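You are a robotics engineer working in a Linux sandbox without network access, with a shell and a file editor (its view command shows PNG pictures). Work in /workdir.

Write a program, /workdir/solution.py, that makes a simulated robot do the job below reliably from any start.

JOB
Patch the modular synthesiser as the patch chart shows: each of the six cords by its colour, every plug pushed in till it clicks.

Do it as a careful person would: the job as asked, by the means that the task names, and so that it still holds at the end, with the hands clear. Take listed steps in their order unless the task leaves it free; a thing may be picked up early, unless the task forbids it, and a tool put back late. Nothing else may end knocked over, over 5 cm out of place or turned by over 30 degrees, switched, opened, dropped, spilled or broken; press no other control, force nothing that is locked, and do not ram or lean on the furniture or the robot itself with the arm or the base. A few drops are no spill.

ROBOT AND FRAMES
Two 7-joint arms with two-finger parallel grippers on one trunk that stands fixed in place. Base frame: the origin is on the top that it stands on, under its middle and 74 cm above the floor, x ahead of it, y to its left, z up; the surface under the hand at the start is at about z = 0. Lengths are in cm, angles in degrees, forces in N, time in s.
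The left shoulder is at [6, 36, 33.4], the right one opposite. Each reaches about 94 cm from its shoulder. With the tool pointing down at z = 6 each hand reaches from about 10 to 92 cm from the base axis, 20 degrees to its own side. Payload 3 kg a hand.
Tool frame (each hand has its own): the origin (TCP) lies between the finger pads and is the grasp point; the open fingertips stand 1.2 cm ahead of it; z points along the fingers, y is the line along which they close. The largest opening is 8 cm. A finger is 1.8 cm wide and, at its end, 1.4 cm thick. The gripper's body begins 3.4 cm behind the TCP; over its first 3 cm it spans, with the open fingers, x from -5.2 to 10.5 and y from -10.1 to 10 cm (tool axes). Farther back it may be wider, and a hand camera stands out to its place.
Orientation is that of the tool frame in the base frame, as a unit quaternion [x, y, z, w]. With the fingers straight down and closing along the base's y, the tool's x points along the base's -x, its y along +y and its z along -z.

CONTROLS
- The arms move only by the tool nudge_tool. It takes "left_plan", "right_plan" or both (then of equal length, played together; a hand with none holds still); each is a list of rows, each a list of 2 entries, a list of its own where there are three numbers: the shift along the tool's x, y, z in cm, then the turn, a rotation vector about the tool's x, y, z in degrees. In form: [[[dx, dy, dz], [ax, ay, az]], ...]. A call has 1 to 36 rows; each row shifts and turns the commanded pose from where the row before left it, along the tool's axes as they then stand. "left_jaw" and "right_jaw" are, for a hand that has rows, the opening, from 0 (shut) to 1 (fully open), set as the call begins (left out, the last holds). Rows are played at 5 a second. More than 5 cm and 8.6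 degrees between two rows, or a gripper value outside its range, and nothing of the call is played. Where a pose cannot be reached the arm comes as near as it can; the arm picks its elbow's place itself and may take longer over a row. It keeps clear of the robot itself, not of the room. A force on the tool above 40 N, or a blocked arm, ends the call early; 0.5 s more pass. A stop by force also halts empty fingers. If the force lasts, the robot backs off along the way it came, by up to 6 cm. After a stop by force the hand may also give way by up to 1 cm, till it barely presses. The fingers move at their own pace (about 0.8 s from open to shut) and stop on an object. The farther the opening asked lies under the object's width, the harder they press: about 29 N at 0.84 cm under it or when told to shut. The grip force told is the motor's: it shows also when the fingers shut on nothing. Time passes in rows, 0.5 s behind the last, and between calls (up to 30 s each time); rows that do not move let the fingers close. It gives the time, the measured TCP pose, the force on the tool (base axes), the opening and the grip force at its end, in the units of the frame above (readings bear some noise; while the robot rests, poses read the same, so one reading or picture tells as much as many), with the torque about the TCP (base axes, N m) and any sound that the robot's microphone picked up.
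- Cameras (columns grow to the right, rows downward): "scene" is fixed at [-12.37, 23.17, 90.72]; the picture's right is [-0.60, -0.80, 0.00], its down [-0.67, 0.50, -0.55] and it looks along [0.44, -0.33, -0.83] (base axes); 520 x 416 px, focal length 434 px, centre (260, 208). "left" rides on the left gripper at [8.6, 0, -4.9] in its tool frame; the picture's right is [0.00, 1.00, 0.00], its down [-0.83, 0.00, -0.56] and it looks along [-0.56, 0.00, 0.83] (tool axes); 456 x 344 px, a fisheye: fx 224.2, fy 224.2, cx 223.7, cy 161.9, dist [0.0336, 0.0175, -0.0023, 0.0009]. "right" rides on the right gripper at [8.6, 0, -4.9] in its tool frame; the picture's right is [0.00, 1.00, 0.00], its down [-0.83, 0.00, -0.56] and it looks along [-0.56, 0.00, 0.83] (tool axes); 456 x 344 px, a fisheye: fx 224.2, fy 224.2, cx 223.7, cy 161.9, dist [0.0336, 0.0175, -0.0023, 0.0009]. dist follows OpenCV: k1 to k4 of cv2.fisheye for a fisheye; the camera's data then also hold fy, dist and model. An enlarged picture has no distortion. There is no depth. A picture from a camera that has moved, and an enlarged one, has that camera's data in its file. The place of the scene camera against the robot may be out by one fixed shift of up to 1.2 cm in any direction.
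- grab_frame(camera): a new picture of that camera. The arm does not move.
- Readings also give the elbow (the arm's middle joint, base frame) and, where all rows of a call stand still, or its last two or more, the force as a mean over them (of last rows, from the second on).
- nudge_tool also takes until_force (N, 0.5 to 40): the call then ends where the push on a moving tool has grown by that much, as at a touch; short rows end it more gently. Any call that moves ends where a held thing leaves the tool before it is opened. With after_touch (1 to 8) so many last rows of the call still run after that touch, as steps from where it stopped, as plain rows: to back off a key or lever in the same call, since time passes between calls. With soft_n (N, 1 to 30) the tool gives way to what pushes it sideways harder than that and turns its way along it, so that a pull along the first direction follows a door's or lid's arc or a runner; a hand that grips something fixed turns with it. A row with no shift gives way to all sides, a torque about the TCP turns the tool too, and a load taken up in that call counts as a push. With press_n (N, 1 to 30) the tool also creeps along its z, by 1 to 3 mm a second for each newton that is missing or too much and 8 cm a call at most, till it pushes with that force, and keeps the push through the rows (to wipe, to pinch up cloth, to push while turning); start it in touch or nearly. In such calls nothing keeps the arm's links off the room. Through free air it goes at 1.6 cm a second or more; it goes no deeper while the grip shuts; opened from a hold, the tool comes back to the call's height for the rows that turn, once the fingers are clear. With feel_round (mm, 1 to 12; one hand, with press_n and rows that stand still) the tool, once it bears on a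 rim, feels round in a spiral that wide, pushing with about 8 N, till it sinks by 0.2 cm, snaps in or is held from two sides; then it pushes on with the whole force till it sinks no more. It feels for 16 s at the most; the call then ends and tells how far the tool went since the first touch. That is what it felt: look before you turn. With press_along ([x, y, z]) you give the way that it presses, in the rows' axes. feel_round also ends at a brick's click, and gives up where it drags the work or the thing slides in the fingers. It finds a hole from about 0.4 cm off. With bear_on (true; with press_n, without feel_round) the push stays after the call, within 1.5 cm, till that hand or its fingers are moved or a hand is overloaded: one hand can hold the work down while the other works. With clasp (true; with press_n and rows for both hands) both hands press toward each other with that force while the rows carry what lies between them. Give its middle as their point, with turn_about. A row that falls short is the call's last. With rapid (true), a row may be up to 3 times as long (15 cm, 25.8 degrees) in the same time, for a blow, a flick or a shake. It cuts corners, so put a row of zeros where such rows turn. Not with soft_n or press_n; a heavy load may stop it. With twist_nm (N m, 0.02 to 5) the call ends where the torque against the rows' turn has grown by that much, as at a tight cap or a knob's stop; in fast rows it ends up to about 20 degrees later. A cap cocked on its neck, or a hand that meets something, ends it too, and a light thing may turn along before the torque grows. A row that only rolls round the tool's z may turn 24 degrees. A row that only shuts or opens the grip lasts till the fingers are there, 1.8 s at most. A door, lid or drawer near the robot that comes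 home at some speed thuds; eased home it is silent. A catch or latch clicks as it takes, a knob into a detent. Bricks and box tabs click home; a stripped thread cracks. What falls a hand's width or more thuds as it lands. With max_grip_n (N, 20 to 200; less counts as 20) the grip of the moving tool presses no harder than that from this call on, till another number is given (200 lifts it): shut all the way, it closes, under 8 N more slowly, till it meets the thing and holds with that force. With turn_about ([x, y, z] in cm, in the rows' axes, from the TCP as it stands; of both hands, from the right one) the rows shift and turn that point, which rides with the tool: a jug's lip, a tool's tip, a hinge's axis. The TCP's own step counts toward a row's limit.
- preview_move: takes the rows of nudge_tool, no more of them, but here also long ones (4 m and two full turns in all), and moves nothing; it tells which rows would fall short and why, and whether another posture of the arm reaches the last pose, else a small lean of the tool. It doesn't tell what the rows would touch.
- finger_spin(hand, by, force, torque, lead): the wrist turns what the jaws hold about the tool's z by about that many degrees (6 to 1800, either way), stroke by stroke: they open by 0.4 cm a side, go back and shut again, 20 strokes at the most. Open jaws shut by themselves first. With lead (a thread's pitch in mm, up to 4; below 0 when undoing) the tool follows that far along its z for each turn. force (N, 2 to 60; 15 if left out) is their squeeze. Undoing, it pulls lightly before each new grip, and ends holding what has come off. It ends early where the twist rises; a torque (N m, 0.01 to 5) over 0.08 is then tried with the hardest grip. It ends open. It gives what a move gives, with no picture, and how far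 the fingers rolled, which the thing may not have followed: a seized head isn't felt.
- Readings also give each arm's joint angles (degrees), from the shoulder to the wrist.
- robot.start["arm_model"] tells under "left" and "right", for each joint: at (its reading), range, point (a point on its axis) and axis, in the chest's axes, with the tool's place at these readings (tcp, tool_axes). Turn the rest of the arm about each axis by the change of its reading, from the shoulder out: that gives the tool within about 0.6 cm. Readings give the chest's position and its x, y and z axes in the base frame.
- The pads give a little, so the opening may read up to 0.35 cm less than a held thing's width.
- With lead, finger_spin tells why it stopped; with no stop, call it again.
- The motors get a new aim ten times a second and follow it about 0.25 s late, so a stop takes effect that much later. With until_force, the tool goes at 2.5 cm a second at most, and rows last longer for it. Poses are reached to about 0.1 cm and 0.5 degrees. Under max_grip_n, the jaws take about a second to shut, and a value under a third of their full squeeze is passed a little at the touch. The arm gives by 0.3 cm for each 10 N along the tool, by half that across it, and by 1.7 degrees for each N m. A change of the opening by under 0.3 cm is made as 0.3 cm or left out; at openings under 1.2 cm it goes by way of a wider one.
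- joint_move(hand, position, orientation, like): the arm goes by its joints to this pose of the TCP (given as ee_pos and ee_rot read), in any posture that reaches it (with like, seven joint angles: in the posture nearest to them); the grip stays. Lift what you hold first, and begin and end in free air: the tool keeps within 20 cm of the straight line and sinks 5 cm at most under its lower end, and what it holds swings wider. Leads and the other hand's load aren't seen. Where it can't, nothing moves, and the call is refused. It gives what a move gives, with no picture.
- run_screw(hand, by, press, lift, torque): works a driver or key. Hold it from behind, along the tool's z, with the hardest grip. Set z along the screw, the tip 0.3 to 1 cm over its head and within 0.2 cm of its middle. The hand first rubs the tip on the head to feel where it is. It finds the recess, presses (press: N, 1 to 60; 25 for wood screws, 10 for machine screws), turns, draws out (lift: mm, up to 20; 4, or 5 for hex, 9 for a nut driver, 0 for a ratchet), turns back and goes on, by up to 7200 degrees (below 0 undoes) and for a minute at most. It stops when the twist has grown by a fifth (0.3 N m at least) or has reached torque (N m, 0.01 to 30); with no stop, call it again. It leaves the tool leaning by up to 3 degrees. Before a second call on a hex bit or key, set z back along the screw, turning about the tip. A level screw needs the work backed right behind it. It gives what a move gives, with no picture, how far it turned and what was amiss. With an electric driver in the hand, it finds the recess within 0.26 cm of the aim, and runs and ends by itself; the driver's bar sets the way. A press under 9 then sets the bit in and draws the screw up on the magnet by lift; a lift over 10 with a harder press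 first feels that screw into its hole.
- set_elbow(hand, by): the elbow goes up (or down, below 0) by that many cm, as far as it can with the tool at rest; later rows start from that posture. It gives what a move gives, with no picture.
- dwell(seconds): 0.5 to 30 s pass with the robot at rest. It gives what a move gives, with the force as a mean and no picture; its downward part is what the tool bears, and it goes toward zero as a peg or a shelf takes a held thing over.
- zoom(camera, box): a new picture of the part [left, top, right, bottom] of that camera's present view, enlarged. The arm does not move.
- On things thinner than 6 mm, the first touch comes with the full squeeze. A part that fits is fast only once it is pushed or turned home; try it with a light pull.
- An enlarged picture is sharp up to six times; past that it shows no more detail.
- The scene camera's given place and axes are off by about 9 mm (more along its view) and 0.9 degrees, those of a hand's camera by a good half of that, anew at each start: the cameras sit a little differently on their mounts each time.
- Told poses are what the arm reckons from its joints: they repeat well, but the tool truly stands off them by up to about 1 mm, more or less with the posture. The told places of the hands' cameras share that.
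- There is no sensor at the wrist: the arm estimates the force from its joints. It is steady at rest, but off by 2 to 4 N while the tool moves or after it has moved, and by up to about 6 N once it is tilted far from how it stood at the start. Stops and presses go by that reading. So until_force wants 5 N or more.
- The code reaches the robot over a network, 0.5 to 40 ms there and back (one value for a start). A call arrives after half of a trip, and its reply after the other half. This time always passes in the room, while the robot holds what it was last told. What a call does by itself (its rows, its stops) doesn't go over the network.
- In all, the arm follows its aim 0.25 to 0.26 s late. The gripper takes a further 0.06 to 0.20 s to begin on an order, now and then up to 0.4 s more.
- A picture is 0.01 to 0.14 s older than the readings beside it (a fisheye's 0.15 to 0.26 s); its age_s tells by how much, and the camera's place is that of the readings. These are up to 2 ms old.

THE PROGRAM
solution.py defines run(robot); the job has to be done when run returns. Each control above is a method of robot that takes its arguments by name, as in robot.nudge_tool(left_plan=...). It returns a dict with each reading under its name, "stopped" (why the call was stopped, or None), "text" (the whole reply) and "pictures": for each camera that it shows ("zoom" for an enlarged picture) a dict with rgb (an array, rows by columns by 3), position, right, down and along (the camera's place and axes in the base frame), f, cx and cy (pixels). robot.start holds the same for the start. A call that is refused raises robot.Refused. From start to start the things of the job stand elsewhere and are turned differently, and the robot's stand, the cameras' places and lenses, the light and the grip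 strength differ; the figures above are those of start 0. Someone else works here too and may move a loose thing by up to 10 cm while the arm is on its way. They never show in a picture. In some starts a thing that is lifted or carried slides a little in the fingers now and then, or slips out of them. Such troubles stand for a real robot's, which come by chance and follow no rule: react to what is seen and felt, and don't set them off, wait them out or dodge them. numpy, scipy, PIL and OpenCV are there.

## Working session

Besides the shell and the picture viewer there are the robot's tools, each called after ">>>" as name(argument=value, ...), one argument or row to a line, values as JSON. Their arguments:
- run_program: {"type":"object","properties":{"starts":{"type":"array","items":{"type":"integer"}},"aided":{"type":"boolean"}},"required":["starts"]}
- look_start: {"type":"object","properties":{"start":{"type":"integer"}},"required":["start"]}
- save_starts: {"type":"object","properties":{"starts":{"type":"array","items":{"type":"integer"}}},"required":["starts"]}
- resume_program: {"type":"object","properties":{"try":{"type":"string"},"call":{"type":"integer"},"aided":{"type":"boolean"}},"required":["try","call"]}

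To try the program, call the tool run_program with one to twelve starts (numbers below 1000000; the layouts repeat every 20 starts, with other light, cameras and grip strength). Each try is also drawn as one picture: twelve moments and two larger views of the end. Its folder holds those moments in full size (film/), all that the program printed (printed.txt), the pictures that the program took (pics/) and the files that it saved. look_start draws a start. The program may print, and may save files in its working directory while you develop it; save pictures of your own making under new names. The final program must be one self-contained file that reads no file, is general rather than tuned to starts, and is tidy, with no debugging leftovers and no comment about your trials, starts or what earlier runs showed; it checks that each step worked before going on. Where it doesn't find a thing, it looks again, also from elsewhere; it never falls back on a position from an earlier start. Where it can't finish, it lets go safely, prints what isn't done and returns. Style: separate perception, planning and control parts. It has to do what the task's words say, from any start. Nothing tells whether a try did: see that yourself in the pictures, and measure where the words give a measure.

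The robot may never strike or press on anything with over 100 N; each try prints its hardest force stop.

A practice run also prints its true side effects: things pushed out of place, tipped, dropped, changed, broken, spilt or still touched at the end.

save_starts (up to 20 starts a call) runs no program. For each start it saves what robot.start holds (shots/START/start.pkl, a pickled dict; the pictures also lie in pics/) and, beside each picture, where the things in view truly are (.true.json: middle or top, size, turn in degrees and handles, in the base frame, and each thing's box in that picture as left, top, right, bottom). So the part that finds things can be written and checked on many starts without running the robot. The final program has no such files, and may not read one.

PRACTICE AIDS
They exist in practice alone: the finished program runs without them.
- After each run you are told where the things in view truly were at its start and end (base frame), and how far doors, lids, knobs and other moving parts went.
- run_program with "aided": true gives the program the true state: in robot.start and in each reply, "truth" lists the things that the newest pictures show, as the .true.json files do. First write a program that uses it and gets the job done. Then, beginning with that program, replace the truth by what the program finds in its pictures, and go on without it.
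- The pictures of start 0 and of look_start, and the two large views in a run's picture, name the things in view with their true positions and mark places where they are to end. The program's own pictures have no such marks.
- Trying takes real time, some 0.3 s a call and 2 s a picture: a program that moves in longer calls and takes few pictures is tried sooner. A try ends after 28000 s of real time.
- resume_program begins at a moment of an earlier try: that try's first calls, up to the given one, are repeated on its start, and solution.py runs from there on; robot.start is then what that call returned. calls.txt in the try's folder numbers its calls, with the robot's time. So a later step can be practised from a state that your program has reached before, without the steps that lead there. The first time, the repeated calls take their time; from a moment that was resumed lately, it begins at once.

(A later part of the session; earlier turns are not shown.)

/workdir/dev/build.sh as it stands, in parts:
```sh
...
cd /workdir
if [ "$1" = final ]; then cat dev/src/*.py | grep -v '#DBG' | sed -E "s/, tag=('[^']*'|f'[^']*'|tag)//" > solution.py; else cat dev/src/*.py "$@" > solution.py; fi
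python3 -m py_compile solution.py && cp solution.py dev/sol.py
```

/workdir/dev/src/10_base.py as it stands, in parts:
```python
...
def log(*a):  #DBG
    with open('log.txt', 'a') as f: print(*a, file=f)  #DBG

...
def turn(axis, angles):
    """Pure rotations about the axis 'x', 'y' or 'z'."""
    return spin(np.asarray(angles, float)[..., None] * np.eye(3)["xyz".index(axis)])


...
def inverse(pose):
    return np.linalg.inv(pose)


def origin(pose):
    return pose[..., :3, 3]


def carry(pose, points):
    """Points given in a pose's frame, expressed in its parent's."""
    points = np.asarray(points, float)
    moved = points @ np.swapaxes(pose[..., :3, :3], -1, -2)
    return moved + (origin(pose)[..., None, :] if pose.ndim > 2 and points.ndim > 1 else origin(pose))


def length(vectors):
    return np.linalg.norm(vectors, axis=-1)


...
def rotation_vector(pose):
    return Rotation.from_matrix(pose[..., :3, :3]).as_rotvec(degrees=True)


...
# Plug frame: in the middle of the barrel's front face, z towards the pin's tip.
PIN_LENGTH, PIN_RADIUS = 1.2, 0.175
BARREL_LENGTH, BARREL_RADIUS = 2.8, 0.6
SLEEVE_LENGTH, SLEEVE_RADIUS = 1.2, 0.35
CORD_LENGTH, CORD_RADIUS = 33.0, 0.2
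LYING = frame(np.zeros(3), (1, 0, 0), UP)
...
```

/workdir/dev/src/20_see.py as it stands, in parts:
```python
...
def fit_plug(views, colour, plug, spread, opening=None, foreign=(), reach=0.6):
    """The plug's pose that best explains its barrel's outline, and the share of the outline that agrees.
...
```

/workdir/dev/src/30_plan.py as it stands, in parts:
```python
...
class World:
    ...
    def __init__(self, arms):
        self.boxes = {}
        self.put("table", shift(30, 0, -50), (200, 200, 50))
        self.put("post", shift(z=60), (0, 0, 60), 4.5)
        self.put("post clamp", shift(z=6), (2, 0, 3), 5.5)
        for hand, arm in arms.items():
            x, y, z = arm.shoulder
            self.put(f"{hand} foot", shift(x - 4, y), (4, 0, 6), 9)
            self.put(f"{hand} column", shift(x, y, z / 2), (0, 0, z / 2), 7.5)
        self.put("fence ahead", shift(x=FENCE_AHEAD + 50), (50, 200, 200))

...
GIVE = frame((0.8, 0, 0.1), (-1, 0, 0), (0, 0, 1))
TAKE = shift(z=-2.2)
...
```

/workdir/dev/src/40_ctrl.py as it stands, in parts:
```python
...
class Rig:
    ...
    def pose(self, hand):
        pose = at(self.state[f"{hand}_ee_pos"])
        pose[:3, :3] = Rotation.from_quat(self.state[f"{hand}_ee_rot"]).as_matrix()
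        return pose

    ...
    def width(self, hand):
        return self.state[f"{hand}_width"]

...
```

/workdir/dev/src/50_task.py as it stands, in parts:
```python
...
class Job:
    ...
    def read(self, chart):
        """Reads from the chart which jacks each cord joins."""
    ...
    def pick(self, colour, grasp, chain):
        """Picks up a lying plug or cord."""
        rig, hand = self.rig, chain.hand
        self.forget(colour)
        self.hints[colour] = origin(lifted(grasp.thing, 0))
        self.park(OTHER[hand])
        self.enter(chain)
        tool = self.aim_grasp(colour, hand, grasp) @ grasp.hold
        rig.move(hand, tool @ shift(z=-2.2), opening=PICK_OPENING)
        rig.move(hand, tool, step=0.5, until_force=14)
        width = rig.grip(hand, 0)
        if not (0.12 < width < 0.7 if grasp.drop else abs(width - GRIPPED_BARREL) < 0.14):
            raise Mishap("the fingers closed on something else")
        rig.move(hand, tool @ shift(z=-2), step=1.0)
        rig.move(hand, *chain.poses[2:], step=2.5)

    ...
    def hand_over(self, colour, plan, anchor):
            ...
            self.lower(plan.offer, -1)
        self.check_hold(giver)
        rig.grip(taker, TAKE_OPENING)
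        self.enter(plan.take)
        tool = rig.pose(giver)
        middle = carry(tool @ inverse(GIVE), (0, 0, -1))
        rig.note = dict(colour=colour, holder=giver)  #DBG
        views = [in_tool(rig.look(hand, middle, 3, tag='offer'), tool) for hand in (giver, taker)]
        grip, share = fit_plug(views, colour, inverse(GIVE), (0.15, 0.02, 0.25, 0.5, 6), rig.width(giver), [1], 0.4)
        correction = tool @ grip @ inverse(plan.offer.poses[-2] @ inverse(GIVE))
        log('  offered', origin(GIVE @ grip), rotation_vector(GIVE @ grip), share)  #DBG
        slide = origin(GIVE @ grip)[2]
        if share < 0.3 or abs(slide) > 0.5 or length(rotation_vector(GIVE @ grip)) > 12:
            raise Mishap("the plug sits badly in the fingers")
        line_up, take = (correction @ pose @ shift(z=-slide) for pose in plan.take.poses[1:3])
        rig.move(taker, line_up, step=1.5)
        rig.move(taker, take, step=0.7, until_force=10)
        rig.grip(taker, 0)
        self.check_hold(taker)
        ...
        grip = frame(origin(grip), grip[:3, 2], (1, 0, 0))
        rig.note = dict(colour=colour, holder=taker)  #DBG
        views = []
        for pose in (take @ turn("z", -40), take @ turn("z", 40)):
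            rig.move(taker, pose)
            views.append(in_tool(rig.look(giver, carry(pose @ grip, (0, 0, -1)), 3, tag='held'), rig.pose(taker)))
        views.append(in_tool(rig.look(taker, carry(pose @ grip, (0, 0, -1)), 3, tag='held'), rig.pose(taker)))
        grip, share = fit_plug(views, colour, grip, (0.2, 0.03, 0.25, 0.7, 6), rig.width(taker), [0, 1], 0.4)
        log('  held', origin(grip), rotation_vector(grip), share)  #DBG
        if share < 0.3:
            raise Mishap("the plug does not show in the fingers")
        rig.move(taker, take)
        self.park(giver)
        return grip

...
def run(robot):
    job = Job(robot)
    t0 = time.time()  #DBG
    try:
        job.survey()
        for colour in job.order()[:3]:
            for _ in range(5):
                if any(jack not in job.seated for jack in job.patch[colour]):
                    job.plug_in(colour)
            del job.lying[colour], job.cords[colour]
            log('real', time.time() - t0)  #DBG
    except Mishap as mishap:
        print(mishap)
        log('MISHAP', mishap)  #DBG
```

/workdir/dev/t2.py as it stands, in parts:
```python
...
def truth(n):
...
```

```bash
cd /workdir
python3 - <<'E'
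import re
def sub(f,a,b,n=1):
    s=open(f).read(); assert a in s,(f,a); open(f,'w').write(s.replace(a,b) if n==0 else s.replace(a,b,n))
B,S,P,C,T=['dev/src/'+x for x in ('10_base.py','20_see.py','30_plan.py','40_ctrl.py','50_task.py')]
sub(B,"PIN_LENGTH, PIN_RADIUS = 1.2, 0.175","PIN_LENGTH, PIN_RADIUS = 1.4, 0.175")
sub(B,"BARREL_LENGTH, BARREL_RADIUS = 2.8, 0.6","BARREL_LENGTH, BARREL_RADIUS = 2.7, 0.6")
sub(B,"SLEEVE_LENGTH, SLEEVE_RADIUS = 1.2, 0.35","SLEEVE_LENGTH, SLEEVE_RADII = 1.1, (0.36, 0.26)")
sub(B,"CORD_LENGTH, CORD_RADIUS = 33.0, 0.2","CORD_LENGTH, CORD_RADIUS = 33.0, 0.175")
sub(P,'(0, 0, 60), 4.5)','(0, 0, 60), 6.5)')
sub(P,'(0, 0, z / 2), 7.5)','(0, 0, z / 2), 10)')
sub(T,"0.12 < width < 0.7","width < 0.7")
sub(T,"""        grip, share = fit_plug(views, colour, inverse(GIVE), (0.15, 0.02, 0.25, 0.5, 6), rig.width(giver), [1], 0.4)
""","""        grip, share = fit_plug(views, colour, inverse(GIVE), (0.15, 0.02, 0.25, 0.5, 6), rig.width(giver), [1], 0.4)
        grip, share = true_grip(rig, colour, giver, inverse(GIVE), grip, share)  #DBG
""")
sub(T,"""        log('  held', origin""","""        grip, share = true_grip(rig, colour, taker, inverse(TAKE), grip, share)  #DBG
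        log('  held', origin""")
s=open(C).read()
s+='''def true_grip(rig, colour, hand, nominal, grip, share):  #DBG
    if not rig.truth: return grip, share  #DBG
    T = rig.truth['things'] if isinstance(rig.truth, dict) else rig.truth  #DBG
    tool = rig.pose(hand)  #DBG
    t = min((x for x in T if x['name'] == colour + ' patch plug'), key=lambda x: length(np.array(x['centre']) - origin(tool)))  #DBG
    c = carry(inverse(tool), t['centre']); a = np.arange(-20, 20, .1)  #DBG
    G = turn('y', a) @ nominal; tilt = np.degrees(np.arccos(abs((tool @ G)[:, 2, 2])))  #DBG
    k = np.argmin(abs(tilt - t['tilt']) + .01 * abs(a)); g = G[k]  #DBG
    g[:3, 3] = c * [1, 0, 1] + 1.2 * g[:3, 2]  #DBG
    log('  TRUE', origin(inverse(nominal) @ g), 'pitch', a[k].round(1), 'y', c[1].round(2), '| fit', origin(inverse(nominal) @ grip), rotation_vector(inverse(nominal) @ grip), round(share, 2))  #DBG
    return g, 1.0  #DBG
'''
open(C,'w').write(s)
E
sed -i 's/for colour in job.order()\[:3\]:/for colour in job.order():/' dev/src/50_task.py
dev/build.sh; cd tmp/m; (python3 ../../dev/t2.py 0 0 2 4 5 6 &  python3 ../../dev/t2.py 0 7 8 9 10 12; wait)
```

```text
7 -6.0 (lc2,5) l5 r4 | (lb4,2) r4 r3 | r4 r4 | (rb1,1) l2 r3 | (lb1,2) r3 r3 | (rb1,1) r5 r3 | sim 920 cpu 15
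0 -16.0 (rc2,2) r6 r4 | (rb1,2) r4 r4 | (rb5,2) r3 r4 | (rb3,1) r3 [yellow: no free way for the left arm] | r3 r4 | r6 r5 | sim 837 cpu 15
2 13.0 (lb3,1) l5 r4 | (lb1,2) l4 l4 | (lc1,2) l4 l3 | (lb1,2) l4 l4 | (lc1,2) l3 l4 | (rb1,7) r3 l4 | sim 935 cpu 15
8 -16.0 (rc1,1) r4 r4 | (rb3,1) r3 r4 | (rc3,1) r4 r4 | (rc1,2) r4 [yellow: no free way for the left arm] | (rb1,1) r3 r4 | (rb1,1) r3 r3 | sim 900 cpu 18
4 -17.0 (rc2,1) r4 r4 | (rc1,2) r5 r4 | r4 r4 | (rb2,1) r2 r4 | (lb1,2) r3 r4 | (rb1,1) r5 r3 | sim 926 cpu 14
9 -16.0 (rc1,2) r2 r4 | (rc1,2) r2 r4 | (rb2,1) r2 r3 | (rb3,1) r3 r4 | (lb1,2) r3 r4 | (rb1,1) r3 r4 | sim 946 cpu 15
5 -18.0 (rc1,1) r4 r4 | (rb2,1) r3 r4 | r3 r3 | (rb4,1) r3 r4 | (lb1,2) r3 r4 | (rb1,1) r6 r3 | sim 921 cpu 15
10 -16.0 (rc1,2) r4 r3 | (rb1,1) r3 r3 | [red: no hand can take it] | (lb1,2) r3 r3 | (rc1,1) r3 r4 | (rb1,2) r3 r3 | sim 799 cpu 13
6 -5.0 (rc3,2) r5 r5 | (lb2,3) r7 r4 | (rb3,2) r5 r5 | (rb2,3) r4 r5 | (lb1,1) r3 r4 | (rb1,2) l4 r3 | sim 942 cpu 15
12 -20.0 (rc2,2) r7 r3 | (rb1,1) r4 r4 | (rc3,2) r3 r3 | (rb3,1) r3 r3 | r3 r4 | (rb1,1) r5 r3 | sim 922 cpu 15
```

>>> run_program(
  starts=[20,22,25,27],
  aided=true,
)

```text
start 20: the program ran to its end; ended at 158 s after 101 calls; force stops 0; side effects: none; picture: runs/018_start20/film.png
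truly, at the start (base frame, cm): red patch cord middle [12.3, 18.1, 0.2]; red patch plug middle [13.5, 7.2, 0.6], turned -163.0 degrees; red patch plug middle [17.3, 8.4, 0.6], turned -163.0 degrees; yellow patch cord middle [28.3, 24.0, 0.2]; yellow patch plug middle [26.6, 13.2, 0.6], turned 1.0 degrees; yellow patch plug middle [30.6, 13.2, 0.6], turned 1.0 degrees; blue patch cord middle [42.5, 25.3, 0.2]; blue patch plug middle [42.3, 14.3, 0.6], turned -171.0 degrees; blue patch plug middle [46.2, 14.9, 0.6], turned 9.0 degrees; green patch plug middle [18.1, -44.4, 0.6], turned 172.0 degrees; orange patch cord middle [26.2, -58.0, 0.2]; orange patch plug middle [23.8, -47.2, 0.6], turned 2.0 degrees; orange patch plug middle [27.8, -47.1, 0.6], turned 2.0 degrees; purple patch cord middle [36.6, -54.1, 0.2]; purple patch plug middle [39.9, -43.6, 0.6], turned -28.0 degrees; purple patch plug middle [43.4, -45.4, 0.6], turned -28.0 degrees
truly, at the end (base frame, cm): red patch cord middle [12.3, 18.1, 0.2]; red patch plug middle [13.5, 7.2, 0.6], turned -163.0 degrees; red patch plug middle [17.3, 8.4, 0.6], turned -163.0 degrees; yellow patch cord middle [28.3, 24.0, 0.2]; yellow patch plug middle [26.6, 13.2, 0.6], turned 1.0 degrees; yellow patch plug middle [30.6, 13.2, 0.6], turned 1.0 degrees; blue patch cord middle [42.5, 25.3, 0.2]; blue patch plug middle [42.3, 14.3, 0.6], turned -171.0 degrees; blue patch plug middle [46.2, 14.9, 0.6], turned 9.0 degrees; green patch cord middle [40.3, -25.6, 4.3]; green patch plug middle [46.0, -39.4, 0.6], turned -151.0 degrees; green patch plug middle [32.3, -22.1, 6.2], turned -52.0 degrees; orange patch cord middle [26.2, -58.0, 0.2]; orange patch plug middle [23.8, -47.2, 0.6], turned 2.0 degrees; orange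 patch plug middle [27.8, -47.1, 0.6], turned 2.0 degrees; purple patch cord middle [36.1, -53.9, 0.2]
the left hand fell short: None

start 22: the program ran to its end; ended at 167 s after 106 calls; force stops 0; side effects: none; picture: runs/018_start22/film.png
truly, at the start (base frame, cm): red patch cord middle [27.3, 44.2, 0.2]; red patch plug middle [20.5, 35.6, 0.6], turned 154.0 degrees; red patch plug middle [24.0, 33.7, 0.6], turned 154.0 degrees; yellow patch cord middle [32.0, 55.2, 0.3]; yellow patch plug middle [28.6, 44.7, 0.6], turned -43.0 degrees; yellow patch plug middle [32.5, 44.2, 0.6], turned -8.0 degrees; blue patch cord middle [49.5, 42.6, 0.2]; blue patch plug middle [47.3, 31.8, 0.6], turned 179.0 degrees; blue patch plug middle [51.3, 31.8, 0.6], turned -2.0 degrees; green patch cord middle [9.5, -18.6, 0.2]; green patch plug middle [14.2, -8.6, 0.6], turned -36.0 degrees; green patch plug middle [17.5, -11.0, 0.6], turned 144.0 degrees; orange patch cord middle [27.8, -24.3, 0.2]; orange patch plug middle [29.8, -13.5, 0.6], turned -22.0 degrees; orange patch plug middle [33.6, -15.0, 0.6], turned -21.0 degrees; purple patch cord middle [49.5, -20.9, 0.2]
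truly, at the end (base frame, cm): red patch cord middle [27.3, 44.2, 0.2]; red patch plug middle [20.5, 35.6, 0.6], turned 154.0 degrees; red patch plug middle [24.0, 33.7, 0.6], turned 154.0 degrees; yellow patch cord middle [32.0, 55.2, 0.3]; yellow patch plug middle [28.6, 44.7, 0.6], turned -43.0 degrees; yellow patch plug middle [32.5, 44.2, 0.6], turned -8.0 degrees; blue patch cord middle [49.5, 42.6, 0.2]; blue patch plug middle [47.3, 31.8, 0.6], turned 179.0 degrees; blue patch plug middle [51.3, 31.8, 0.6], turned -2.0 degrees; green patch cord middle [40.2, -3.8, 8.6]; green patch plug middle [39.9, -17.2, 0.9], turned 61.0 degrees; green patch plug middle [32.3, 4.5, 6.2], turned -48.0 degrees; orange patch cord middle [27.8, -24.3, 0.2]; orange patch plug middle [29.8, -13.5, 0.6], turned -22.0 degrees; orange patch plug middle [33.6, -15.0, 0.6], turned -21.0 degrees; purple patch cord middle [48.6, -21.0, 0.2]
the left hand fell short: None

start 25: the program ran to its end; ended at 156 s after 101 calls; force stops 0; side effects: none; picture: runs/018_start25/film.png
truly, at the start (base frame, cm): red patch cord middle [19.0, 19.0, 0.2]; red patch plug middle [18.2, 8.0, 0.6], turned -173.0 degrees; red patch plug middle [22.1, 8.5, 0.6], turned -174.0 degrees; yellow patch cord middle [26.5, 20.6, 0.2]; yellow patch plug middle [26.0, 9.6, 0.6], turned 8.0 degrees; yellow patch plug middle [29.9, 10.1, 0.6], turned 7.0 degrees; blue patch cord middle [46.2, 23.8, 0.2]; blue patch plug middle [46.6, 12.8, 0.6], turned -167.0 degrees; blue patch plug middle [50.5, 13.7, 0.6], turned 12.0 degrees; green patch cord middle [21.2, -52.5, 0.2]; green patch plug middle [12.9, -45.4, 0.6], turned 39.0 degrees; green patch plug middle [16.0, -42.8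, 0.6], turned -140.0 degrees; orange patch cord middle [26.8, -54.9, 0.4]; orange patch plug middle [29.7, -44.3, 0.6], turned 157.0 degrees; orange patch plug middle [33.3, -46.0, 0.6], turned 155.0 degrees; purple patch cord middle [39.9, -59.6, 0.2]
truly, at the end (base frame, cm): red patch cord middle [19.0, 19.0, 0.2]; red patch plug middle [18.2, 8.0, 0.6], turned -173.0 degrees; red patch plug middle [22.1, 8.5, 0.6], turned -174.0 degrees; yellow patch cord middle [26.5, 20.6, 0.2]; yellow patch plug middle [26.0, 9.6, 0.6], turned 8.0 degrees; yellow patch plug middle [29.9, 10.1, 0.6], turned 7.0 degrees; blue patch cord middle [46.2, 23.8, 0.2]; blue patch plug middle [46.6, 12.8, 0.6], turned -167.0 degrees; blue patch plug middle [50.5, 13.7, 0.6], turned 12.0 degrees; green patch cord middle [40.2, -30.4, 4.6]; green patch plug middle [32.3, -25.5, 6.2], turned 152.0 degrees; green patch plug middle [44.9, -44.7, 0.6], turned 21.0 degrees; orange patch cord middle [27.3, -55.2, 0.2]; orange patch plug middle [29.8, -44.4, 0.6], turned -21.0 degrees; orange patch plug middle [33.3, -46.0, 0.6], turned -25.0 degrees; purple patch cord middle [39.8, -59.4, 0.2]
the left hand fell short: None

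start 27: the program ran to its end; ended at 58 s after 45 calls; force stops 0; side effects: none; picture: runs/018_start27/film.png
truly, at the start (base frame, cm): red patch cord middle [22.9, 29.7, 0.2]; red patch plug middle [16.7, 20.6, 0.6], turned 157.0 degrees; red patch plug middle [20.4, 19.0, 0.6], turned 156.0 degrees; yellow patch cord middle [37.1, 33.1, 0.2]; yellow patch plug middle [30.3, 24.5, 0.6], turned -28.0 degrees; yellow patch plug middle [33.8, 22.6, 0.6], turned -29.0 degrees; blue patch cord middle [49.4, 26.8, 0.2]; blue patch plug middle [45.0, 16.7, 0.6], turned 167.0 degrees; blue patch plug middle [48.9, 15.8, 0.6], turned -14.0 degrees; green patch cord middle [26.9, -41.0, 0.4]; green patch plug middle [20.0, -32.6, 0.6], turned -151.0 degrees; green patch plug middle [23.5, -30.6, 0.6], turned -154.0 degrees; orange patch cord middle [29.4, -45.6, 0.6]; orange patch plug middle [30.1, -34.1, 0.6], turned -19.0 degrees; orange patch plug middle [33.9, -35.9, 0.6], turned -14.0 degrees; purple patch cord middle [35.4, -44.1, 0.2]
truly, at the end (base frame, cm): red patch cord middle [22.9, 29.7, 0.2]; red patch plug middle [16.7, 20.6, 0.6], turned 157.0 degrees; red patch plug middle [20.4, 19.0, 0.6], turned 156.0 degrees; yellow patch cord middle [37.1, 33.1, 0.2]; yellow patch plug middle [30.3, 24.5, 0.6], turned -28.0 degrees; yellow patch plug middle [33.8, 22.6, 0.6], turned -29.0 degrees; blue patch cord middle [49.4, 26.8, 0.2]; blue patch plug middle [45.0, 16.7, 0.6], turned 167.0 degrees; blue patch plug middle [48.9, 15.8, 0.6], turned -14.0 degrees; green patch cord middle [26.9, -41.0, 0.4]; green patch plug middle [20.0, -32.6, 0.6], turned -151.0 degrees; green patch plug middle [23.5, -30.6, 0.6], turned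 -154.0 degrees; orange patch cord middle [29.4, -45.6, 0.6]; orange patch plug middle [30.1, -34.1, 0.6], turned -19.0 degrees; orange patch plug middle [33.9, -35.9, 0.6], turned -14.0 degrees; purple patch cord middle [35.4, -44.1, 0.2]
joint_move was refused: it found no way there; nothing moved
```

```bash
cd /workdir; for s in 22; do echo == $s; sed -n '/^PLAN/,$p' runs/018_start$s/log.txt | grep -v "shot\|  known\|   plug" | cut -c1-200 | tail -42; done; for s in 20 25; do echo == $s; grep -E "TRUE|peck|push|RESULT|aim |holes" runs/018_start$s/log.txt | cut -c1-220; tail -3 runs/018_start$s/log.txt | cut -c1-200; done; tail -5 runs/018_start27/log.txt | cut -c1-200
```

```text
== 22
  pick green right None [ 38.69 -32.11   0.6 ] -127.5 vs planned [ 0.16  0.3  -0.  ]
   t=107.5 nudge_tool right p [ 38.59 -32.22   3.6 ] F [ 0.1  0.5 -0.7] w 2.45 q [ 10  12  -1 166   7   1 -51]  
   t=109.0 nudge_tool right p [ 38.64 -32.15   1.4 ] F [ 0.2  0.  -1.9] w 2.45 q [  6  18   2 164   7  -2 -52]  
   t=110.4 nudge_tool right p [ 38.64 -32.15   1.4 ] F [ 0.1  0.  -1.8] w 1.08 q [  6  18   2 164   7  -2 -52]  
   t=111.5 nudge_tool right p [ 38.64 -32.21   3.45] F [ 0.3 -0.3 -1.3] w 1.08 q [  8  13   0 166   7   2 -51]  
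   t=115.4 nudge_tool right p [ 38.29 -32.34  43.03] F [ 0.2  0.2 -2.2] w 1.08 q [ 14 -44  -6 143  -4  80 -42]  
   t=116.4 joint_move right p [ 37.65 -25.35  42.97] F [-0.2 -0.9 -1.5] w 1.08 q [ 17 -40  -2 141   6  81 -48]  
   t=125.0 nudge_tool right p [38.16 -2.67 22.38] F [ 0.  -0.6 -1.5] w 1.08 q [ 28  -6  16 144  14  40 -29]  
   t=126.5 nudge_tool left p [26.92 53.53 62.6 ] F [-0.4  1.9  0.3] w 4.45 q [-38 -45  -1 115  -1 105   1]  
   t=129.1 joint_move left p [41.82  4.57 25.12] F [ 2.1  4.8 -2.1] w 4.45 q [ 24  13  -9 135  78  94  31]  
   fit [-0.    0.    0.04  0.06  1.35  0.07  0.01 -0.02] good 0.31 67 sd [0.08 0.02 0.11 0.41 1.21]
  TRUE [-0.06  0.    0.45] pitch -5.1 y 0.01 | fit [-0.    0.    0.04] [0.06 1.35 0.  ] 0.31
  offered [-0.06  0.    0.45] [ 0.  -5.1  0. ] 1.0
   t=131.4 nudge_tool left p [40.56  2.09 22.45] F [ 0.4  3.5 -1.9] w 4.45 q [ 27  14  -7 135  80  86  30]  
   t=133.1 nudge_tool left p [39.17 -0.6  22.01] F [ 1.1  4.3 -3.1] w 4.45 q [ 29  14  -5 136  83  84  31]  
   t=134.8 nudge_tool left p [39.16 -0.58 22.01] F [ 0.8  5.3 -2.9] w 1.04 q [ 29  14  -5 136  83  84  31]  
   t=136.1 nudge_tool right p [38.19 -2.67 22.37] F [ 0.  -0.5 -0.9] w 2.99 q [ 28  -6  16 144  14  40 -29]  
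   t=137.9 nudge_tool right p [37.21 -6.31 29.95] F [ 0.3  1.  -0.7] w 2.99 q [ 28 -20  13 145  15  53 -31]  
   t=139.6 nudge_tool left p [39.21 -0.59 21.94] F [ 1.   2.5 -2.8] w 1.1 q [ 29  14  -4 136  82  84  70]  
   t=143.3 nudge_tool left p [39.17 -0.61 21.95] F [ 0.   3.6 -1.5] w 1.08 q [ 27  14  -2 136  83  83 -10]  
   fit [-0.05  0.   -0.11 -0.08  0.04  0.05  0.05 -0.13] good 0.7 111 sd [0.02 0.01 0.02 0.45 0.69]
  TRUE [-0.03  0.    0.43] pitch 0.0 y -0.07 | fit [-0.05  0.    0.34] [-0.08  0.04 -0.  ] 0.7
  held [-0.03  0.    2.63] [0. 0. 0.] 1.0
   t=146.3 nudge_tool left p [39.22 -0.61 21.94] F [-0.5  2.1 -2.6] w 1.1 q [ 27  14  -2 136  82  83  30]  
   t=148.4 joint_move right p [ 33.31 -36.07  62.6 ] F [ 0.4  0.2 -1.3] w 2.99 q [  0 -45   0 115   0 105   0]  
   t=149.8 joint_move left p [31.06  0.62 18.41] F [ 0.9  2.7 -2.2] w 1.1 q [ 35   5   3 141  55  65  14]  
   t=152.2 joint_move left p [32.34  4.46 16.02] F [0.1 3.  0.2] w 1.08 q [ 52  -5  -2 154  -1  31 -30]  
   t=152.9 nudge_tool left p [32.41  4.54 13.61] F [-0.1  0.6  1.3] w 1.08 q [ 52  -1  -2 154   0  26 -31]  
   t=154.8 nudge_tool left p [32.31  4.52  9.99] F [0.2 3.3 1.6] w 1.08 q [ 52   6  -2 154   1  20 -31]  
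   holes [-0.026, -0.009, -0.035] {'WOBBLE SINE': 0.02, 'FILTER SWEEP': 0.02, 'FILTER INPUT': 0.04}
   fit [ 0.03  0.01  0.03  0.04 -0.    0.    0.    0.  ] good 0.4 30 sd [0.07 0.02 0.07 0.69 1.96]
  aim FILTER SWEEP True [0.03 0.01 0.03] [ 0.04 -0.   -0.  ] 0.4
   t=156.9 nudge_tool left p [32.31  4.5   9.3 ] F [0.3 1.8 1.1] w 1.08 q [ 52   7  -2 154   0  18 -30]  
   t=160.0 nudge_tool left p [32.27  4.47  8.64] F [-1.8  1.4  6.1] w 1.08 q [ 52   8  -2 154   0  18 -30]  
  peck 0 0 1.05 [-1.8  1.4  6.1] None
   t=162.9 nudge_tool left p [32.35  4.45  7.72] F [-6.9  3.3 19.7] w 1.1 q [ 51  10  -1 154   2  16 -32]  ['heard: snap']
  push 0.3 0.13 [-6.9  3.3 19.7] True
   t=163.7 nudge_tool left p [32.34  4.44  7.71] F [-7.   3.4 21.4] w 1.1 q [ 52  10  -1 154   2  16 -31]  
   t=165.8 nudge_tool left p [32.34  4.44  7.71] F [ 0.6 -0.2  1.6] w 1.89 q [ 52  10  -1 154   2  16 -31]  
  RESULT green FILTER SWEEP left True
   t=167.1 nudge_tool left p [32.34  4.56 15.29] F [1.  0.2 0.8] w 1.89 q [ 52  -4  -2 154  -1  29 -30]  
MISHAP the left hand fell short: None
== 20
  TRUE [-0.19  0.    0.09] pitch -0.3 y 0.0 | fit [-0.07 -0.    0.08] [-0.03  3.86  0.  ] 0.45
  TRUE [0.06 0.   0.13] pitch 1.1 y -0.04 | fit [ 0.11  0.01 -0.01] [ 0.32  0.89 -0.  ] 0.73
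   holes [-0.008, -0.01, -0.005] {'WOBBLE SINE': 0.01, 'FILTER SWEEP': 0.01, 'FILTER INPUT': 0.0}
  aim WOBBLE SINE True [-0.03  0.01  0.04] [ 0.03 -0.53 -0.  ] 0.4642857142857143
  peck 0 0 0.96 [ 2.8 -0.1  5.9] None
  push 0.3 0.31 [ 2.7  0.  14.4] False
  push 0.55 -0.05 [ 1.4  0.1 25.8] True
  RESULT green WOBBLE SINE left True
  RESULT green WOBBLE SINE left True
   t=157.9 nudge_tool left p [ 32.15 -21.65  14.73] F [ 0.8 -1.2  0.3] w 1.92 q [ 65  28   1 109  -1  42   6]  
MISHAP the left hand fell short: None
== 25
  TRUE [-0.16  0.    0.09] pitch -9.4 y 0.01 | fit [ 0.03 -0.    0.03] [ 0.02 -3.12  0.  ] 0.28
  TRUE [0.15 0.   0.01] pitch 0.0 y 0.05 | fit [ 0.18 -0.   -0.05] [-0.31  0.59  0.  ] 0.72
   holes [0.022, -0.009, -0.017] {'WOBBLE SINE': 0.01, 'FILTER SWEEP': 0.01, 'FILTER OUT': 0.0, 'FILTER INPUT': 0.01}
  aim FILTER SWEEP True [0.02 0.02 0.01] [ 0.03 -0.02 -0.  ] 0.41379310344827586
  peck 0 0 1.0 [-2.9 -1.8  5.8] None
  push 0.3 0.39 [-4.9  5.3 20. ] False
  push 0.55 -0.03 [-8.3  8.  30.5] True
  RESULT green FILTER SWEEP left True
  RESULT green FILTER SWEEP left True
   t=156.5 nudge_tool left p [ 32.48 -25.48  14.5 ] F [ 0.6 -0.4 -0.1] w 1.92 q [66 34  1 98 -1 49  7]  
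MISHAP the left hand fell short: None
   plan left pick inf
   restage left drop 30.01176685326628 [ 26.81 -37.73] [ 0. -0. -1.] costs 2.2 2.2 9.0 [43.74 26.92] [51.11  4.07] ['right', 'left']
   t=55.3 joint_move right p [ 26.93 -53.58  62.62] F [ 0.6  0.9 -0.8] w 7.99 q [-39 -45  -1 115   0 105   1]  
   t=58.1 joint_move left p [47.87  7.33 52.04] F [ 1.8  1.3 -0.2] w 7.99 q [ 26 -10  10 102  -5  86 -56]  
MISHAP joint_move was refused: it found no way there; nothing moved
```

```bash
cd /workdir; for s in 20 25; do tail -14 runs/018_start$s/log.txt | cut -c1-150; done; sed -n 1,200p dev/lib.py | head -60
```

```text
   fit [-0.03  0.01  0.03  0.03 -0.53  0.    0.    0.  ] good 0.46 28 sd [0.05 0.02 0.05 0.65 1.84]
  aim WOBBLE SINE True [-0.03  0.01  0.04] [ 0.03 -0.53 -0.  ] 0.4642857142857143
   t=144.6 nudge_tool left p [ 32.31 -22.06   8.96] F [ 0.9 -1.2  0.7] w 1.11 q [ 65  34   0 108   0  37   6]  
   t=147.5 nudge_tool left p [ 32.36 -22.1    8.29] F [ 2.8 -0.1  5.9] w 1.11 q [ 65  35   0 108   0  35   6]  
  peck 0 0 0.96 [ 2.8 -0.1  5.9] None
   t=150.2 nudge_tool left p [ 32.36 -22.13   7.64] F [ 2.7  0.  14.4] w 1.11 q [ 65  36   0 108   0  35   6]  
  push 0.3 0.31 [ 2.7  0.  14.4] False
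   t=153.9 nudge_tool left p [ 32.36 -22.13   7.28] F [ 1.4  0.1 25.8] w 1.11 q [ 65  36   0 108  -1  35   6]  ['heard: snap']
  push 0.55 -0.05 [ 1.4  0.1 25.8] True
   t=154.7 nudge_tool left p [ 32.36 -22.13   7.28] F [ 2.6 -1.3 27. ] w 1.11 q [ 65  36   0 108  -1  35   6]  
   t=156.8 nudge_tool left p [ 32.36 -22.13   7.27] F [ 0.9 -1.   3.1] w 1.92 q [ 65  36   0 108  -1  35   6]  
  RESULT green WOBBLE SINE left True
   t=157.9 nudge_tool left p [ 32.15 -21.65  14.73] F [ 0.8 -1.2  0.3] w 1.92 q [ 65  28   1 109  -1  42   6]  
MISHAP the left hand fell short: None
   fit [ 0.02  0.02  0.01  0.03 -0.02  0.    0.    0.  ] good 0.41 29 sd [0.06 0.02 0.05 0.68 1.91]
  aim FILTER SWEEP True [0.02 0.02 0.01] [ 0.03 -0.02 -0.  ] 0.41379310344827586
   t=142.9 nudge_tool left p [ 32.48 -25.64   8.87] F [-1.6  1.4  2.1] w 1.12 q [67 39  0 99  0 42  7]  
   t=146.1 nudge_tool left p [ 32.43 -25.66   8.2 ] F [-2.9 -1.8  5.8] w 1.12 q [66 40  0 99  0 41  6]  
  peck 0 0 1.0 [-2.9 -1.8  5.8] None
   t=148.8 nudge_tool left p [ 32.47 -25.77   7.59] F [-4.9  5.3 20. ] w 1.12 q [66 41  0 98  0 41  7]  
  push 0.3 0.39 [-4.9  5.3 20. ] False
   t=152.5 nudge_tool left p [ 32.47 -25.74   7.17] F [-8.3  8.  30.5] w 1.12 q [66 41  0 98  0 40  7]  ['heard: snap']
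  push 0.55 -0.03 [-8.3  8.  30.5] True
   t=153.2 nudge_tool left p [ 32.47 -25.73   7.17] F [-8.8  3.8 30.7] w 1.12 q [66 41  0 98  0 40  7]  
   t=155.4 nudge_tool left p [ 32.47 -25.7    7.19] F [-2.   0.7  1.6] w 1.92 q [66 41  1 98  0 40  7]  
  RESULT green FILTER SWEEP left True
   t=156.5 nudge_tool left p [ 32.48 -25.48  14.5 ] F [ 0.6 -0.4 -0.1] w 1.92 q [66 34  1 98 -1 49  7]  
MISHAP the left hand fell short: None
import numpy as np, pickle, cv2, time
from scipy.spatial.transform import Rotation as Rot
LOG=open('log.txt','a')
def log(*a):
    print(*a,file=LOG,flush=True)
np.set_printoptions(precision=2,suppress=True,linewidth=200)
D=np.diag([-1.,1,-1])
def rx(a): return Rot.from_euler('x',a,degrees=True).as_matrix()
def ry(a): return Rot.from_euler('y',a,degrees=True).as_matrix()
def rz(a): return Rot.from_euler('z',a,degrees=True).as_matrix()
def V(*a): return np.array(a,float)
class Rig:
    def __init__(s,robot):
        s.robot=robot; s.r=robot.start; s.n=0
        s.cmd={h:s.pose(h) for h in('left','right')}
    def pose(s,h):
        return np.array(s.r[h+'_ee_pos']), Rot.from_quat(s.r[h+'_ee_rot']).as_matrix()
    def rows(s,h,p,R,step=3,astep=7,n=None):
        p0,R0=s.cmd[h]
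        rv=Rot.from_matrix(R0.T@R).as_rotvec()
        n=n or int(max(1,np.ceil(np.linalg.norm(p-p0)/step),np.ceil(np.degrees(np.linalg.norm(rv))/astep)))
        rows=[];Rc=R0
        for i in range(n):
            rows.append([list(Rc.T@(p-p0)/n),list(np.degrees(rv)/n)])
            Rc=Rc@Rot.from_rotvec(rv/n).as_matrix()
        return rows
    def go(s,h,p,R=None,jaw=None,step=3,astep=7,hold=0,**kw):
        p=np.array(p,float); R=s.cmd[h][1] if R is None else R
        rows=s.rows(h,p,R,step,astep)+[[[0,0,0],[0,0,0]]]*hold
        if jaw is not None: kw[h+'_jaw']=jaw/8
        for i in range(0,len(rows),36):
            s.r=s.robot.nudge_tool(**{h+'_plan':rows[i:i+36]},**kw)
            if s.r['stopped']: break
        s.cmd[h]=s.pose(h) if (s.r['stopped'] or 'press_n' in kw) else (p,R)
        s.rep(h,p,R)
        return s.r
    def rep(s,h,p,R):
        q,Q=s.pose(h)
        extra=[l for l in s.r['text'].split('\n') if not l.startswith(('left_','right_','chest','time_s','left joints','right joints'))]
        log(f"t={s.r['time_s']} {h} at {q} err {q-p} {np.degrees(Rot.from_matrix(Q@R.T).as_rotvec())} F {s.r[h+'_force']} w {s.r[h+'_width']} g {s.r[h+'_grip_force']} q {s.r[h+'_joint angles']} stop {s.r['stopped']} {extra}")
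    def jm(s,h,p,R,**kw):
        s.r=s.robot.joint_move(hand=h,position=list(map(float,p)),orientation=list(Rot.from_matrix(R).as_quat()),**kw)
        s.cmd[h]=(np.array(p,float),R); s.rep(h,np.array(p),R)
    def jaw(s,h,w,**kw):
        return s.go(h,s.cmd[h][0],jaw=w,**kw)
    def save(s,name,pic):
        pic=dict(pic); pic['poses']={h:s.pose(h) for h in('left','right')}; pic['widths']={h:s.r[h+'_width'] for h in('left','right')}
        pickle.dump(pic,open(name+'.pkl','wb')); cv2.imwrite('my_'+name+'.png',pic['rgb'][:,:,::-1])
        return pic
    def grab(s,cam,name):
        z=s.robot.grab_frame(camera=cam); s.truth=z.get('truth'); return s.save(name,z['pictures'][cam])
    def look(s,cam,point,half,name):
        """zoom centred on a base-frame point; half = half-width in px"""
        c=s.robot.start['pictures'][cam] if cam in s.robot.start['pictures'] else s.robot.grab_frame(camera=cam)['pictures'][cam]
        if cam=='scene':
            d=np.array(point)-c['position']; u=c['cx']+c['f']*(d@c['right'])/(d@c['along']); v=c['cy']+c['f']*(d@c['down'])/(d@c['along']); W,H=520,416; hy=half*0.8
        else:
            p,R=s.pose(cam); d=R.T@(np.array(point)-p)-V(8.6,0,-4.9)
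            x,y,z=d[1],d@V(-.826,0,-.563),d@V(-.563,0,.826)
            r=np.hypot(x,y)+1e-9; t=np.arctan2(r,z); td=t*(1+.0336*t**2+.0175*t**4-.0023*t**6+.0009*t**8)
```

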